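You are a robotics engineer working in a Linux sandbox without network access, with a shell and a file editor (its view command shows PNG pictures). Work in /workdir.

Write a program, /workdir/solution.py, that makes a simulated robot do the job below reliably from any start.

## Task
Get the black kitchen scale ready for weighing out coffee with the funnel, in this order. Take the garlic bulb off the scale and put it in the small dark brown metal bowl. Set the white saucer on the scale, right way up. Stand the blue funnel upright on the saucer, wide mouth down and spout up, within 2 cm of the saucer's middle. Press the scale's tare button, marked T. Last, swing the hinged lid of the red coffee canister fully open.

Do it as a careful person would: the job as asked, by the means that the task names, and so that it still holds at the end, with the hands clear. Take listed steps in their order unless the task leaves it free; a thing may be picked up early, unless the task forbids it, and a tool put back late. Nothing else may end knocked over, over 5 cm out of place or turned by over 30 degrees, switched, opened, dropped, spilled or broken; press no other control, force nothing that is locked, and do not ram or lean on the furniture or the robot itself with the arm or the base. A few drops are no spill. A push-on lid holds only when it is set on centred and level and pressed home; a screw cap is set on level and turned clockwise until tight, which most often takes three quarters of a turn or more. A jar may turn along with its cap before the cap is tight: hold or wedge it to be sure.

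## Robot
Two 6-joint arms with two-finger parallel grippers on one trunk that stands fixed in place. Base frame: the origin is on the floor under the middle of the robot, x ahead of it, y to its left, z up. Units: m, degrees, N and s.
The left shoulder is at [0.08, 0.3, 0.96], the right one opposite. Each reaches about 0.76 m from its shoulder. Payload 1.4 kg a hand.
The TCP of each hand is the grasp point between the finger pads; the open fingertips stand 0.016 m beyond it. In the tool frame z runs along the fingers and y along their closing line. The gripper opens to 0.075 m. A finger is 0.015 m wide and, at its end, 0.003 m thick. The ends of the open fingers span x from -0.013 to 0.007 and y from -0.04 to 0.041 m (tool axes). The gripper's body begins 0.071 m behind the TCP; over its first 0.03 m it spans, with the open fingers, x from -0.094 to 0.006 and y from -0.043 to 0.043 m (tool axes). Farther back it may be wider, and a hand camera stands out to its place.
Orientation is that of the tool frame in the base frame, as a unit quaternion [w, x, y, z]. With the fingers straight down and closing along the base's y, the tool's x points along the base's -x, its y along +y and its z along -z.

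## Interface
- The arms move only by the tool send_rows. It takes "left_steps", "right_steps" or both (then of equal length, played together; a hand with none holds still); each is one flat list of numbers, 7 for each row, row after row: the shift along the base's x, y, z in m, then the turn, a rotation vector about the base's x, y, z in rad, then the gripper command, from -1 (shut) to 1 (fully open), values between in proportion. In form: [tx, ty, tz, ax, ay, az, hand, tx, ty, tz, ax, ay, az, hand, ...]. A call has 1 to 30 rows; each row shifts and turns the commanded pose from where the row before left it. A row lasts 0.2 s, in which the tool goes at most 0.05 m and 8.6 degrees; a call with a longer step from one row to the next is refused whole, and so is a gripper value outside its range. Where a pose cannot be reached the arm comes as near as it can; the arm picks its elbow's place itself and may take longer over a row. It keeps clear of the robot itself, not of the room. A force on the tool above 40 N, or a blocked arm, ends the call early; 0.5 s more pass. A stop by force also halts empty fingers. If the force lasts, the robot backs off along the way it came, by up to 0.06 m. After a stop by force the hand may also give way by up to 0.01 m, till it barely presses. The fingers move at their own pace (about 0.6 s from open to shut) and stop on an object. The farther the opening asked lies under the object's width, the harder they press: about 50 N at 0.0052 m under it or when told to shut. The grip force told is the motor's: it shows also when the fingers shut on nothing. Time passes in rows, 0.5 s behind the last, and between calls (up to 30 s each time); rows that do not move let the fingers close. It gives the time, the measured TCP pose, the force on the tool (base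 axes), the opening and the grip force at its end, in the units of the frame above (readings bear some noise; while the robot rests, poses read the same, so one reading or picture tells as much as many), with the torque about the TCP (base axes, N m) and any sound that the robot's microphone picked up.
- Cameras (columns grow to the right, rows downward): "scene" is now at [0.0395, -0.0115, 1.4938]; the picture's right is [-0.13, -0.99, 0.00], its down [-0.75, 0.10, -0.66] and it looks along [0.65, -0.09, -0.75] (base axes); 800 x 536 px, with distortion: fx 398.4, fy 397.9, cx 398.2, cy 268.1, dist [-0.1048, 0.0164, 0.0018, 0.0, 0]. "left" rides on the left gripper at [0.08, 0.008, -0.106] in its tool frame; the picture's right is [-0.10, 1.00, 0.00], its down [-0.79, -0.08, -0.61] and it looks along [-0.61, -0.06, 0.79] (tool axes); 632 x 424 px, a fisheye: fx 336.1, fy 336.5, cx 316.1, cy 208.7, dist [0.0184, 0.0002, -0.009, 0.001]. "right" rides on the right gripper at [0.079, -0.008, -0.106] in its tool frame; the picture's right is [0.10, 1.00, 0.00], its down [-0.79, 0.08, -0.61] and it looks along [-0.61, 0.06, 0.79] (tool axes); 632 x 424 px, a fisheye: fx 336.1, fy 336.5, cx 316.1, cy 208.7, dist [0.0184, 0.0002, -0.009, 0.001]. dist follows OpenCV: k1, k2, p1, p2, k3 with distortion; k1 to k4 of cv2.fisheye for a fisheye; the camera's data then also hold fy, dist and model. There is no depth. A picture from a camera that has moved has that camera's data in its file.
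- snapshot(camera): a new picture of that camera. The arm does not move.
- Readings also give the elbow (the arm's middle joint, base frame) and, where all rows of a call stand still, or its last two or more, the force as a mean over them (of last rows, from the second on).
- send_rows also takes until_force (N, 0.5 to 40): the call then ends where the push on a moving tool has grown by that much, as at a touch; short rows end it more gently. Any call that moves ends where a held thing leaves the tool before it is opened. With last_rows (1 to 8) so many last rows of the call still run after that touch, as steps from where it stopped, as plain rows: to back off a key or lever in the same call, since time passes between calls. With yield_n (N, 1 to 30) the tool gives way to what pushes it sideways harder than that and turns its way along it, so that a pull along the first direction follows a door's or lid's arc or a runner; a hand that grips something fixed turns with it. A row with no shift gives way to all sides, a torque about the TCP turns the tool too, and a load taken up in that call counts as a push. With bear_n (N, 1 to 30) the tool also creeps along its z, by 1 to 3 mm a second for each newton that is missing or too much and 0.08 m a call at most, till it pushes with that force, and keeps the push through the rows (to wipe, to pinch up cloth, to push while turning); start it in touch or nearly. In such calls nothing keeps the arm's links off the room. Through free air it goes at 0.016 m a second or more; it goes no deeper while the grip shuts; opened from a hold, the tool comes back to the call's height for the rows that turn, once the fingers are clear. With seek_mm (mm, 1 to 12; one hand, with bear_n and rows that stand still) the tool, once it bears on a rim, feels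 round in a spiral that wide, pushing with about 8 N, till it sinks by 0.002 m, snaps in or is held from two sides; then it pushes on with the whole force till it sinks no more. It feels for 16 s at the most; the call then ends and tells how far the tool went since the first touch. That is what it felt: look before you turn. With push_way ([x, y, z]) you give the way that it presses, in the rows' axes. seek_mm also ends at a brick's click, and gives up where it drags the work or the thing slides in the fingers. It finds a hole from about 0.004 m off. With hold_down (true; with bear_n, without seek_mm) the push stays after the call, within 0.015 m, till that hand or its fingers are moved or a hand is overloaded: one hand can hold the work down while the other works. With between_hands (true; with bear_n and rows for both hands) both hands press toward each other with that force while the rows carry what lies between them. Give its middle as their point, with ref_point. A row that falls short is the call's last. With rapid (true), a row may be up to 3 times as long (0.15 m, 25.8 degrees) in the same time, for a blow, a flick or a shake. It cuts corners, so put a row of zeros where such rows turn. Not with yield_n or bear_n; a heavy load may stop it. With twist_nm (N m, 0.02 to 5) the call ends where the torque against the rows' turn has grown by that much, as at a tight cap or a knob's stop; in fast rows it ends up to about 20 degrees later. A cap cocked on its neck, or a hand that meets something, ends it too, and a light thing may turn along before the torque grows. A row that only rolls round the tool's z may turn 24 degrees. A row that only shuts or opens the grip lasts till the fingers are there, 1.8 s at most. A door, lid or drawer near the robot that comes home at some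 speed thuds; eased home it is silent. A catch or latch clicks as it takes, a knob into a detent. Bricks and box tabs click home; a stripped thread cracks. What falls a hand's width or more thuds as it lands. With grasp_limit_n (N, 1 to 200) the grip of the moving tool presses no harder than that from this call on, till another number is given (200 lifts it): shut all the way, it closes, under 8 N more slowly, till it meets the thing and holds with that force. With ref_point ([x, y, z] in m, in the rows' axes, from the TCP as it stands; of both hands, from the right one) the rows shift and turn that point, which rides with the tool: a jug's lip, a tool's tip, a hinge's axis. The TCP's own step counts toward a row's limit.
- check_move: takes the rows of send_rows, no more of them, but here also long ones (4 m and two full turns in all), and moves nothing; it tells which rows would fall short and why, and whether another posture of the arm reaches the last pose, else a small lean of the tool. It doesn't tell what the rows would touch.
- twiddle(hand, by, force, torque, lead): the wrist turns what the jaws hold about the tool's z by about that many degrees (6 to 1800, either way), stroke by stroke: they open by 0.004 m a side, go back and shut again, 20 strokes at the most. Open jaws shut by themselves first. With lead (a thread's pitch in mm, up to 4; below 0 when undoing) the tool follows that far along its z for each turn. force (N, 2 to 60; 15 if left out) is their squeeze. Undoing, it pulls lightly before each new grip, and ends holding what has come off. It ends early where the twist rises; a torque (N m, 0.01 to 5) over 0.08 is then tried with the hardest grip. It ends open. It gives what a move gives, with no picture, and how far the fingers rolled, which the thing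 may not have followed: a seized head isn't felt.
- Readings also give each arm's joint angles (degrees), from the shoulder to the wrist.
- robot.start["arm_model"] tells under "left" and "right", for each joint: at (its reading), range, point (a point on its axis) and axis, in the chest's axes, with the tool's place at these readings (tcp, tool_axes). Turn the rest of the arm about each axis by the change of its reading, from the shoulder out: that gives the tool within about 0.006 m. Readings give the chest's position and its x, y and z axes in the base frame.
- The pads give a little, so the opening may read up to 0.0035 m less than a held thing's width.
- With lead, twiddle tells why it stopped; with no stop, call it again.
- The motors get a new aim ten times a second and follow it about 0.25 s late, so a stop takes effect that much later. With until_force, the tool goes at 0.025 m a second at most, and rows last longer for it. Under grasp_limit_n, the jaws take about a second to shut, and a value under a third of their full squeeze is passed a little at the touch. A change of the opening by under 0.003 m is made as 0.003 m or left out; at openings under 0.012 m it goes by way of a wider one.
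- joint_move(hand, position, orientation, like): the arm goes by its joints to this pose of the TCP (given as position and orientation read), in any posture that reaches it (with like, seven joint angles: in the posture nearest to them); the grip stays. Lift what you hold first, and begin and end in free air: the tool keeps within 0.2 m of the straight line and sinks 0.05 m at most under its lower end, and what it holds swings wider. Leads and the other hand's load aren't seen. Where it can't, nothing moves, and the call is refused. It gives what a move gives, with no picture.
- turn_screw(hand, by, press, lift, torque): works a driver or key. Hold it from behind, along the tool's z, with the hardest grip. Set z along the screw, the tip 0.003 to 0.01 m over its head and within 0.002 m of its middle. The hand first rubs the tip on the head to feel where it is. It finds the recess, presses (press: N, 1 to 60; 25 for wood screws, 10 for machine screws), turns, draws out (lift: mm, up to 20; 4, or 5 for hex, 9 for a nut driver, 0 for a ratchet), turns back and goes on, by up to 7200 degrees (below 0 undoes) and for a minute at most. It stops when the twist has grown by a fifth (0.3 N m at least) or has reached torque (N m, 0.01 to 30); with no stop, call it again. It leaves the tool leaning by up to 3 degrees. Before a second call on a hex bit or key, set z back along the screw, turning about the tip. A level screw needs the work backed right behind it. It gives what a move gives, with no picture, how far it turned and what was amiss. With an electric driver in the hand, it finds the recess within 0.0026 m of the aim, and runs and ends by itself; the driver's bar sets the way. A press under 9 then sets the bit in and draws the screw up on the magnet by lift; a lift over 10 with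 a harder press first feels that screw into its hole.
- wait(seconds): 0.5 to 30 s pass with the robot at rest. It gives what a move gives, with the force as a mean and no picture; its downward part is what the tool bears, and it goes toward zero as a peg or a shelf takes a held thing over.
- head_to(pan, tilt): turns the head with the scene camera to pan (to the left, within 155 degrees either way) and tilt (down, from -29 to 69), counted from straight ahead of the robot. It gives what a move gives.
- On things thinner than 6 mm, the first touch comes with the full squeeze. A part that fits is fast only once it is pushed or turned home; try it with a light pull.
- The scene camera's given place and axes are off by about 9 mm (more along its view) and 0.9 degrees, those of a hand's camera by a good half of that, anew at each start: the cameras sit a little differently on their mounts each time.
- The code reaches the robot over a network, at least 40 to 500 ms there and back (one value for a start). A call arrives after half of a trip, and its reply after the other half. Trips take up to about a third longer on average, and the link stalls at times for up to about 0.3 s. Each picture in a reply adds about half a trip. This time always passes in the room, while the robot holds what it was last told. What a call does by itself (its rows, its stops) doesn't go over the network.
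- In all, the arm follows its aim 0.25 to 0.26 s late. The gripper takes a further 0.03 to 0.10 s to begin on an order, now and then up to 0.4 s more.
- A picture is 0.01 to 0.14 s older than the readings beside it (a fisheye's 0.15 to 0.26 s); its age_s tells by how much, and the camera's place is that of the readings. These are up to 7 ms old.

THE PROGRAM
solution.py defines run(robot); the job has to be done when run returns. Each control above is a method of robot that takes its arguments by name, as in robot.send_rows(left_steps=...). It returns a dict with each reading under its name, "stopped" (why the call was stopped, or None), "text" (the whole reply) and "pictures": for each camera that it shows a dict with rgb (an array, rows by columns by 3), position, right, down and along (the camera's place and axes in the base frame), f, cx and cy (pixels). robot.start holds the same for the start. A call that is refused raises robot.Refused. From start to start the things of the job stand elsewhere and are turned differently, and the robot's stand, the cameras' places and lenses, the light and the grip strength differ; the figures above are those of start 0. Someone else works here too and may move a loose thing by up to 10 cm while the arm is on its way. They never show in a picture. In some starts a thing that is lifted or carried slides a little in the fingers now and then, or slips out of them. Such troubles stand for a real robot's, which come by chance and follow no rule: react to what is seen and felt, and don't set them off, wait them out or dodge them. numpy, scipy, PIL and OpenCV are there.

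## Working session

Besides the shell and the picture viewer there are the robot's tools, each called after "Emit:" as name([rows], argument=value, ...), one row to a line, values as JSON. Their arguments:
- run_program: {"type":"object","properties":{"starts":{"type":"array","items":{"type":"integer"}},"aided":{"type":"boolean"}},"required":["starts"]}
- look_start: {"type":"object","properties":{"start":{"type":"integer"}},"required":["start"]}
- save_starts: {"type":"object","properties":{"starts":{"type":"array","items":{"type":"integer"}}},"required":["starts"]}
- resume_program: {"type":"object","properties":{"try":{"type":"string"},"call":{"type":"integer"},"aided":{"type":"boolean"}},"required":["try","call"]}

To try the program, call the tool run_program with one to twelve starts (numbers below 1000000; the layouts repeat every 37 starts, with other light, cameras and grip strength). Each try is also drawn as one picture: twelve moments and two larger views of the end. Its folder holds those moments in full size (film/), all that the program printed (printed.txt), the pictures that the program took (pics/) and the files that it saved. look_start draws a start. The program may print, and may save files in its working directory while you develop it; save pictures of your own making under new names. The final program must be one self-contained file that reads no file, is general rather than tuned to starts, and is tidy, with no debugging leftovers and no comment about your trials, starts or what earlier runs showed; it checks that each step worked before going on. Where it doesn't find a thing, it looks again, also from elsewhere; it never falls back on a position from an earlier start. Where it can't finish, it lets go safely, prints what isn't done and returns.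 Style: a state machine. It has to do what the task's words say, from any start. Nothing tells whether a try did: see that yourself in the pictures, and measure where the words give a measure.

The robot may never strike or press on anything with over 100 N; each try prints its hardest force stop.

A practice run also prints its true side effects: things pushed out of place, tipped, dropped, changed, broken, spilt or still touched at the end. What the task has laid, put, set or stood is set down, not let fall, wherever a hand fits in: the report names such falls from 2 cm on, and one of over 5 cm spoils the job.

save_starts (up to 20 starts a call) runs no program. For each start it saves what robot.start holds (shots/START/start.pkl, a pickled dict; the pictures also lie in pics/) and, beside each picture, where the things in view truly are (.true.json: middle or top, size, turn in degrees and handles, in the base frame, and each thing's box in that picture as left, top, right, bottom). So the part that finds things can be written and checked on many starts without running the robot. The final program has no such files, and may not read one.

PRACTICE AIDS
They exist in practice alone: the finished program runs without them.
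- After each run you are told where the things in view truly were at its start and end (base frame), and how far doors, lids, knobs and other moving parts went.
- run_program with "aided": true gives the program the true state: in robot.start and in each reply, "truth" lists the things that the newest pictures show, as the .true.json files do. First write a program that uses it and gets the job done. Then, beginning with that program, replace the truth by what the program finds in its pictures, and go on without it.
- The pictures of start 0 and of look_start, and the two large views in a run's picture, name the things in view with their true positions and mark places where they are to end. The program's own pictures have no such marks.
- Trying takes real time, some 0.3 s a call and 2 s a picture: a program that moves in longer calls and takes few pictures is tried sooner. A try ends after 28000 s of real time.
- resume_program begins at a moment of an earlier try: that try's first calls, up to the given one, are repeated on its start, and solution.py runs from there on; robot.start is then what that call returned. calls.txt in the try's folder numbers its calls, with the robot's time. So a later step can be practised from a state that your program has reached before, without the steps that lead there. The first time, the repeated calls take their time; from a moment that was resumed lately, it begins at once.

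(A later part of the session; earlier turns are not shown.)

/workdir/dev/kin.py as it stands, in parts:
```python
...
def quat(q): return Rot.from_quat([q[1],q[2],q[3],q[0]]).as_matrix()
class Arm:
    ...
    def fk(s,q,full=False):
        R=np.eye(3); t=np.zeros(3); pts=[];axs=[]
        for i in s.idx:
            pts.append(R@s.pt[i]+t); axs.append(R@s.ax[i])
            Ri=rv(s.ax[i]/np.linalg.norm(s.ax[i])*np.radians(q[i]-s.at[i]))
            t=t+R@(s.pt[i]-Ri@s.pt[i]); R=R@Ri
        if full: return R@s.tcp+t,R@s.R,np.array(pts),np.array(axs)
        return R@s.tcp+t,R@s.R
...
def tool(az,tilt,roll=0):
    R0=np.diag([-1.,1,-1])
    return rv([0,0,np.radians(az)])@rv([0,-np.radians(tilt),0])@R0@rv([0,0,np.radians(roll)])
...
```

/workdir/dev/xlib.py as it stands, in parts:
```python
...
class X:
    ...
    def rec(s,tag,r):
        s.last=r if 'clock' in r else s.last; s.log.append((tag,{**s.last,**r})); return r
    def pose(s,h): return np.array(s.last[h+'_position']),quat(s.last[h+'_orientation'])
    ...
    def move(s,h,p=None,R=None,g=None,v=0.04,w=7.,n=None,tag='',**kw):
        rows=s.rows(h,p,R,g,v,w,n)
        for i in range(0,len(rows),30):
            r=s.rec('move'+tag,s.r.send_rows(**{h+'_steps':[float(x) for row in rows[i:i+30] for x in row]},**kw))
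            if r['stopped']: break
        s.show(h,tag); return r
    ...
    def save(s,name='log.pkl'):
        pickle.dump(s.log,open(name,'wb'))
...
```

View /workdir/pics/m.png

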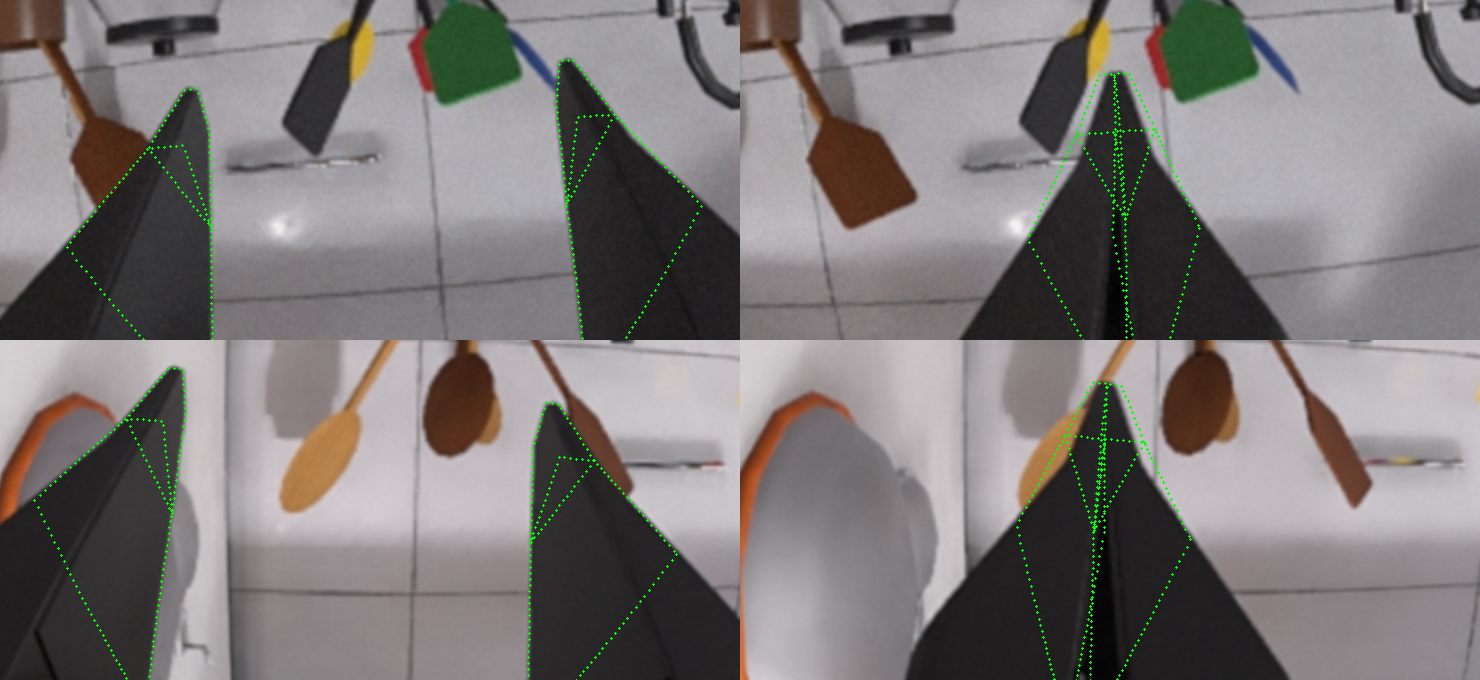

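```bash
cd /workdir && sed -i "s/s.log.append((tag,{\*\*s.last,\*\*r}))/s.log.append((tag,{**s.last,**r,'cmd':dict(s.cmd)}))/" dev/xlib.py && cat > solution.py <<'E'
import sys,os
sys.path.insert(0,'/workdir/dev')
from xlib import *
def run(robot):
    x=X(robot); x.quiet=1
    for h,s in (('left',1),('right',-1)):
        x.move(h,[0.28,0.3*s,1.06],tool(0,20))
    rng=np.random.default_rng(0)
    h='left'; P=np.array([0.5,0.1,1.05]); R=tool(-25,40)
    x.move(h,P,R)
    for ax in np.eye(3):
        for d in [1]*5+[-1]*10+[1]*5:
            x.move(h,x.cmd[h][0]+ax*0.002*d,tag='small')
    for i in range(40):
        h='left' if i<20 else 'right'; s=1 if i<20 else -1
        if i==20: x.move('left',[0.28,0.3,1.06],tool(0,20))
        x.move(h,np.array([0.48,0.12*s,1.09])+rng.uniform(-1,1,3)*[0.06,0.08,0.025],tool(-22*s+rng.uniform(-10,10),45+rng.uniform(-8,8),rng.uniform(-15,15)),tag='big',v=rng.choice([0.04,0.01]))
        if i%4==0: x.rec('wait',robot.wait(seconds=1.5))
    x.quiet=0
    h='right'
    x.move(h,[0.48,-0.1,0.96],tool(25,25),g=-1)
    for f in (3,6,12):
        r=x.move(h,x.cmd[h][0]+[0,0,-0.06],v=0.004,until_force=f,tag='touch'); print(r['text'][:r['text'].find('clock')])
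        x.move(h,n=2,tag='hold')
        x.move(h,x.cmd[h][0]+[0,0,-0.003],tag='deeper')
        x.move(h,x.cmd[h][0]+[0,0,-0.003],tag='deeper')
        x.move(h,x.cmd[h][0]+[0,0,0.04],tag='up')
    x.save()
E
```

```text
(no output)
```

Emit:
run_program(starts=[0], aided=true)

```text
start 0: the program ran to its end; ended at 164 s after 130 calls; force stops 0; side effects: none; picture: runs/007_start0/film.png
truly, at the start (base frame, m): garlic middle [0.637, 0.076, 0.936], turned -56.0 degrees; copper bowl middle [0.524, -0.221, 0.93], turned 85.0 degrees; saucer middle [0.51, 0.262, 0.911], turned -78.0 degrees; kitchen scale pan top [0.648, 0.05, 0.918], turned -90.0 degrees; funnel middle [0.729, -0.134, 0.962], turned -90.0 degrees; kitchen scale tare button middle [0.544, -0.005, 0.919], slid to -0.0 (shut 0.0, open 0.002); coffee canister lid middle [0.708, 0.25, 0.989], turned to -0.0 degrees (shut 0.0, open 105.0); silicone pot grip middle [0.4, -0.492, 1.051], turned -90.0 degrees; silicone pot grip middle [0.4, -0.575, 1.051], turned -90.0 degrees; oven function knob middle [0.441, -0.527, 1.18], turned to 0.0 degrees (shut 0.0, open 120.0); printed tea towel middle [0.4, -0.682, 0.968], its own corners [[0.39, -0.624, 0.824], [0.395, -0.733, 0.823], [0.403, -0.736, 0.862], [0.409, -0.625, 0.859]], 6% lying open; coffee canister middle [0.71, 0.25, 0.942], turned -90.0 degrees; kitchen scale middle [0.63, 0.05, 0.909], turned -90.0 degrees; matches box middle [0.73, -0.29, 0.915], turned -90.0 degrees; oven door middle [0.458, -0.697, 0.888], turned to -0.0 degrees (shut 0.0, open 88.0); front right gas knob middle [0.61, 0.6, 0.919], turned to 0.0 degrees (shut 0.0, open 180.0)
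truly, at the end (base frame, m): garlic middle [0.637, 0.076, 0.936], turned -56.0 degrees; copper bowl middle [0.524, -0.221, 0.93], turned 85.0 degrees; saucer middle [0.51, 0.262, 0.911], turned -78.0 degrees; kitchen scale pan top [0.648, 0.05, 0.918], turned -90.0 degrees; funnel middle [0.729, -0.134, 0.962], turned -90.0 degrees; kitchen scale tare button middle [0.544, -0.005, 0.919], slid to -0.0 (shut 0.0, open 0.002); coffee canister lid middle [0.708, 0.25, 0.989], turned to -0.0 degrees (shut 0.0, open 105.0); kitchen scale middle [0.63, 0.05, 0.909], turned -90.0 degrees; matches box middle [0.73, -0.29, 0.915], turned -90.0 degrees; strainer middle [0.65, -0.373, 1.291], turned -90.0 degrees; utensil unit top drawer middle [0.694, -0.165, 0.719], slid to 0.0 (shut 0.0, open 0.43); silicone pot grip middle [0.4, -0.492, 1.051], turned -90.0 degrees; wooden spoon middle [0.897, -0.148, 1.05], turned -162.0 degrees; coffee canister middle [0.71, 0.25, 0.942], turned -90.0 degrees; oven function knob middle [0.441, -0.527, 1.18], turned to 0.0 degrees (shut 0.0, open 120.0)
truly, parts that move: kitchen scale tare button slides from 0 (shut) to 2 (open) mm: -0 at the start, -0 to -0 on the way, -0 at the end; coffee canister lid turns from 0 (shut) to 105 (open) degrees: -0 at the start, -0 to -0 on the way, -0 at the end; oven function knob turns from 0 (shut) to 120 (open) degrees: 0 at the start, 0 to 0 on the way, 0 at the end; oven door turns from 0 (shut) to 88 (open) degrees: -0 at the start, -0 to -0 on the way, -0 at the end; front right gas knob turns from 0 (shut) to 180 (open) degrees: 0 at the start, 0 to 0 on the way, 0 at the end; utensil unit top drawer slides from 0 (shut) to 430 (open) mm: 0 at the start, 0 to 0 on the way, 0 at the end
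 0.0 34.4  []
116 touch right t=150.4 p [ 0.4807 -0.1024  0.9625] err mm [ 0.7 -2.4 62.5] rot [ 0.1 -0.1 -0.4] F [-5.6, -2.1, -2.7] w 0.0 34.1 stopped in row 2 (right hand): the force on the tool changed by as much as was asked; the commanded pose now lies on the row's line, as far along as the tool got []

117 hold right t=151.4 p [ 0.4805 -0.1015  0.9653] err mm [ 0.5 -1.5 65.3] rot [ 0.2 -0.3 -0.2] F [-8.2, -3.8, -2.8] w 0.0 33.7  []
118 deeper right t=152.2 p [ 0.4807 -0.1012  0.9654] err mm [ 0.7 -1.2 68.4] rot [ 0.2 -0.4 -0.3] F [-0.5, -0.3, 1.2] w 0.0 33.8  []
119 deeper right t=153.0 p [ 0.4807 -0.1018  0.9624] err mm [ 0.7 -1.8 68.4] rot [ 0.2 -0.4 -0.4] F [4.9, 2.4, 1.8] w 0.0 34.1  []
120 up right t=153.9 p [ 0.4795 -0.102   1.0005] err mm [-0.5 -2.  66.5] rot [ 0.2 -0.5 -0.3] F [-6.1, -3.3, -2.6] w 0.0 33.4  []
121 touch right t=155.3 p [ 0.4802 -0.1015  0.9952] err mm [  0.2  -1.5 121.2] rot [ 0.2 -0.4 -0.3] F [-0.7, -1.1, -0.4] w 0.0 33.8 stopped in row 4 (right hand): the force on the tool changed by as much as was asked; the commanded pose now lies on the row's line, as far along as the tool got []

122 hold right t=156.3 p [ 0.48   -0.1011  0.9982] err mm [  0.   -1.1 124.2] rot [ 0.2 -0.2 -0.1] F [-2.8, -1.2, -2.0] w 0.0 33.8  []
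123 deeper right t=157.0 p [ 0.4804 -0.1008  0.9982] err mm [  0.4  -0.8 127.2] rot [ 0.2 -0.4 -0.1] F [0.3, 0.4, 1.0] w 0.0 33.8  []
124 deeper right t=157.8 p [ 0.48   -0.1011  0.9943] err mm [  0.   -1.1 126.3] rot [ 0.1 -0.1 -0.1] F [1.5, 1.1, 1.7] w 0.0 34.1  []
125 up right t=158.8 p [ 0.4792 -0.1017  1.034 ] err mm [ -0.8  -1.7 126. ] rot [ 0.3 -0.5 -0.2] F [-7.5, -4.2, -4.4] w 0.0 33.5  []
126 touch right t=160.8 p [ 0.48   -0.1011  1.0071] err mm [  0.   -1.1 159.1] rot [-0.2  0.7 -0.2] F [-1.8, -1.5, -1.3] w 0.0 34.0 stopped in row 7 (right hand): the force on the tool changed by as much as was asked; the commanded pose now lies on the row's line, as far along as the tool got []

127 hold right t=161.8 p [ 0.481  -0.1008  1.0063] err mm [  1.   -0.8 158.3] rot [-0.2  0.6 -0.2] F [3.7, 2.3, 1.3] w 0.0 34.3  []
128 deeper right t=162.5 p [ 0.4802 -0.1008  1.0014] err mm [  0.2  -0.8 156.4] rot [-0.3  0.9 -0.2] F [5.7, 2.2, 3.2] w 0.0 34.2  []
129 deeper right t=163.3 p [ 0.4807 -0.1006  0.998 ] err mm [  0.7  -0.6 156. ] rot [-0.3  0.9 -0.2] F [5.6, 2.4, 2.7] w 0.0 33.7  []
130 up right t=164.3 p [ 0.4803 -0.1006  1.0458] err mm [  0.3  -0.6 163.8] rot [ 0.3 -0.5 -0.1] F [-7.8, -4.7, -3.9] w 0.0 34.0  []
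```

```bash
cd /workdir/dev; cat > t7.py <<'E'
from kin import *
import cv2
np.set_printoptions(precision=2,suppress=True,linewidth=170)
log=pickle.load(open('../runs/007_start0/log.pkl','rb')); st=log[0][1]
A={h:Arm(st,h) for h in('left','right')}
sm=[r for t,r in log if t=='movesmall']
for k in range(3):
    c=np.array([r['cmd']['left'][0][k] for r in sm[k*20:k*20+20]]); m=np.array([r['left_position'] for r in sm[k*20:k*20+20]]); 
    print('cmd',((c-[0.5,0.1,1.05][k])*1e3).round(0)); print('got',((m[:,k]-[0.5,0.1,1.05][k])*1e3).round(1))
prev=None;n=0
for i,(t,r) in enumerate(log):
    if t in('movebig','wait'):
        n+=t=='movebig'; h='left' if n<=20 else 'right'; a=A[h]
        q=np.array(r[h+'_joint angles']); p,R=r['cmd'][h]; pf,Rf,pts,axs=a.fk(q,True)
        J=np.vstack([np.cross(axs,pf-pts).T,axs.T]); e=np.r_[p-r[h+'_position'],Rot.from_matrix(R@quat(r[h+'_orientation']).T).as_rotvec()]
        dq=(q-np.array(log[i-1][1][h+'_joint angles']))[a.idx]
        if n%20<11: print(h[0],t[-4:],'lag',np.degrees(np.linalg.solve(J,e)),'moved',dq.round(1),'mm',(e[:3]*1e3).round(1))
E
python3 t7.py
```

```text
cmd [  2.   4.   6.   8.  10.   8.   6.   4.   2.   0.  -2.  -4.  -6.  -8. -10.  -8.  -6.  -4.  -2.   0.]
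got [ 1.5  3.3  6.   7.6 10.5 10.   8.9  6.   4.   1.3 -0.5 -2.7 -4.  -6.1 -7.9 -7.9 -7.7 -5.5 -4.5 -0.4]
cmd [  2.   4.   6.   8.  10.   8.   6.   4.   2.   0.  -2.  -4.  -6.  -8. -10.  -8.  -6.  -4.  -2.   0.]
got [ 0.9  2.2  3.7  5.5  7.3  7.   5.6  5.1  4.1  1.4 -0.8 -2.5 -4.5 -6.6 -8.9 -7.8 -7.3 -6.2 -5.  -2.1]
cmd [  2.   4.   6.   8.  10.   8.   6.   4.   2.   0.  -2.  -4.  -6.  -8. -10.  -8.  -6.  -4.  -2.   0.]
got [ -1.8  -0.4   2.3   4.8   8.1   8.1   8.3   4.2   1.1  -1.9  -5.7  -8.1 -10.8 -12.6 -15.3 -15.3 -14.3 -10.7  -8.7  -7. ]
l ebig lag [ 0.26 -0.75  0.3  -0.3  -0.23 -0.12] moved [  1.7  -7.6  11.3 -13.2  -3.5 -15.2] mm [-2.3 -2.   4.8]
l wait lag [ 0.26 -0.85  0.47 -0.51 -0.24 -0.16] moved [0. 0. 0. 0. 0. 0.] mm [-2.2 -2.   5. ]
l ebig lag [-0.01  1.08 -1.9   1.25  0.84  0.43] moved [ -3.1  19.5 -47.9  40.2   7.3  10.4] mm [ 1.   1.9 -0.5]
l ebig lag [-0.34 -0.6   0.56 -0.29  0.11  0.31] moved [ -0.2 -36.7  61.9 -33.    1.9  16.4] mm [-0.6  2.8  0.9]
l ebig lag [ 0.26  0.25 -0.17  0.04  0.29  0.12] moved [ 13.6   9.9 -15.7   5.2   7.1   4.5] mm [-0.  -1.5 -0.7]
l ebig lag [-0.26  0.46 -0.71  0.6  -0.41 -0.14] moved [-26.1  11.2 -12.9  -0.8 -18.7 -18.2] mm [ 0.7  1.  -0.4]
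l wait lag [-0.28  0.49 -0.72  0.67 -0.54 -0.1 ] moved [ 0.   0.  -0.1  0.   0.   0. ] mm [ 0.5  0.8 -0.8]
l ebig lag [ 0.11 -0.77  0.18 -0.01  0.19 -0.66] moved [ 12.3  -6.   15.1 -11.4   6.4  -9.6] mm [-1.7  0.9  5. ]
l ebig lag [ 0.05 -1.09 -0.38  0.6   0.21  0.33] moved [ 0.1 -1.5 -2.7 13.1  1.2 17. ] mm [-3.1  1.2  9.1]
l ebig lag [ 0.49 -0.5  -0.23  0.14  0.88  0.46] moved [  0.4 -11.2  18.2 -14.    4.1   7.9] mm [-1.1 -1.   4.9]
l ebig lag [ 0.4   0.28 -0.18  0.41 -0.12 -0.26] moved [  5.5  32.4 -49.   20.4  -5.4 -21.3] mm [-2.2 -3.1 -2.3]
l wait lag [ 0.36  0.28 -0.13  0.36 -0.15 -0.28] moved [ 0.   0.   0.   0.  -0.1  0. ] mm [-2.  -2.9 -2.5]
l ebig lag [-0.03 -0.65  0.25 -0.16 -0.15  0.32] moved [ -2.  -30.1  43.  -13.7  -2.4  11.8] mm [-1.5  0.2  3.2]
l ebig lag [ 0.32  0.66 -1.44  1.08  0.11  0.31] moved [  9.8  21.6 -38.4  20.7   4.9  25.4] mm [-0.9 -2.2  1.5]
r ebig lag [ 0.21  0.5  -0.16 -0.67 -0.14 -0.26] moved [ 23.7  37.5 -42.9 -16.    0.3  -1.6] mm [ 2.9  3.4 -1.4]
r wait lag [ 0.13  0.36  0.12 -0.55 -0.08 -0.2 ] moved [ 0.1  0.3 -0.5  0.1  0.  -0.1] mm [ 2.   2.2 -2.3]
r ebig lag [ 0.23  0.32  0.19 -0.25  0.44  0.34] moved [  6.5   0.8   7.  -12.7   4.3  17.1] mm [ 0.6  1.5 -3.2]
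r ebig lag [-0.33 -0.74  0.7  -0.4   0.24 -0.56] moved [ -2.7 -21.4  22.2  -3.4   5.9  -7.9] mm [-0.4 -4.2  1.4]
r ebig lag [-0.3   0.21  0.53  0.08 -0.38 -0.26] moved [ -4.9   0.    4.2   2.6 -12.1  -2.9] mm [-0.7 -1.6 -5. ]
r ebig lag [-0.27  0.69 -0.84  0.64  0.31 -0.21] moved [ -7.9  24.  -37.8  12.4   1.8  -5.3] mm [ 1.7 -3.  -1.9]
r wait lag [-0.25  0.58 -0.57  0.49  0.33 -0.19] moved [ 0.   0.  -0.1 -0.1  0.   0. ] mm [ 1.5 -2.9 -2.3]
r ebig lag [ 0.05 -0.77  2.06 -1.67  0.38  0.36] moved [ 10.9  -0.3  11.5 -17.6   5.6  17.3] mm [-0.2 -0.5 -3. ]
r ebig lag [-0.54 -0.8  -0.05  0.64 -0.61 -0.41] moved [-6.  -4.7 -6.2 21.3 -5.  -4.1] mm [-3.2 -4.1  5. ]
r ebig lag [ 0.09 -0.01  0.75 -1.38  0.19 -0.54] moved [ 11.6   1.7   3.2 -15.2   2.1 -16.6] mm [ 2.8  1.5 -1.2]
r ebig lag [-0.28 -0.73  0.59  0.18  0.23  0.3 ] moved [ -0.6 -11.6  13.8   5.4   6.9  27.3] mm [-1.9 -4.1  1.1]
r wait lag [-0.31 -0.76  0.6   0.15  0.11  0.31] moved [ 0.   0.   0.   0.  -0.1  0. ] mm [-1.9 -4.   1.3]
r ebig lag [-0.28  0.89 -0.99  0.81 -0.36 -0.28] moved [-16.2   7.6 -10.1   6.  -14.9 -14.7] mm [ 1.4 -1.  -2.2]
r ebig lag [ 0.17 -0.99  1.23 -1.13  0.58  0.3 ] moved [ 12.2 -15.5  22.8 -13.2  12.5   7. ] mm [-0.9 -0.6  2.2]
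```

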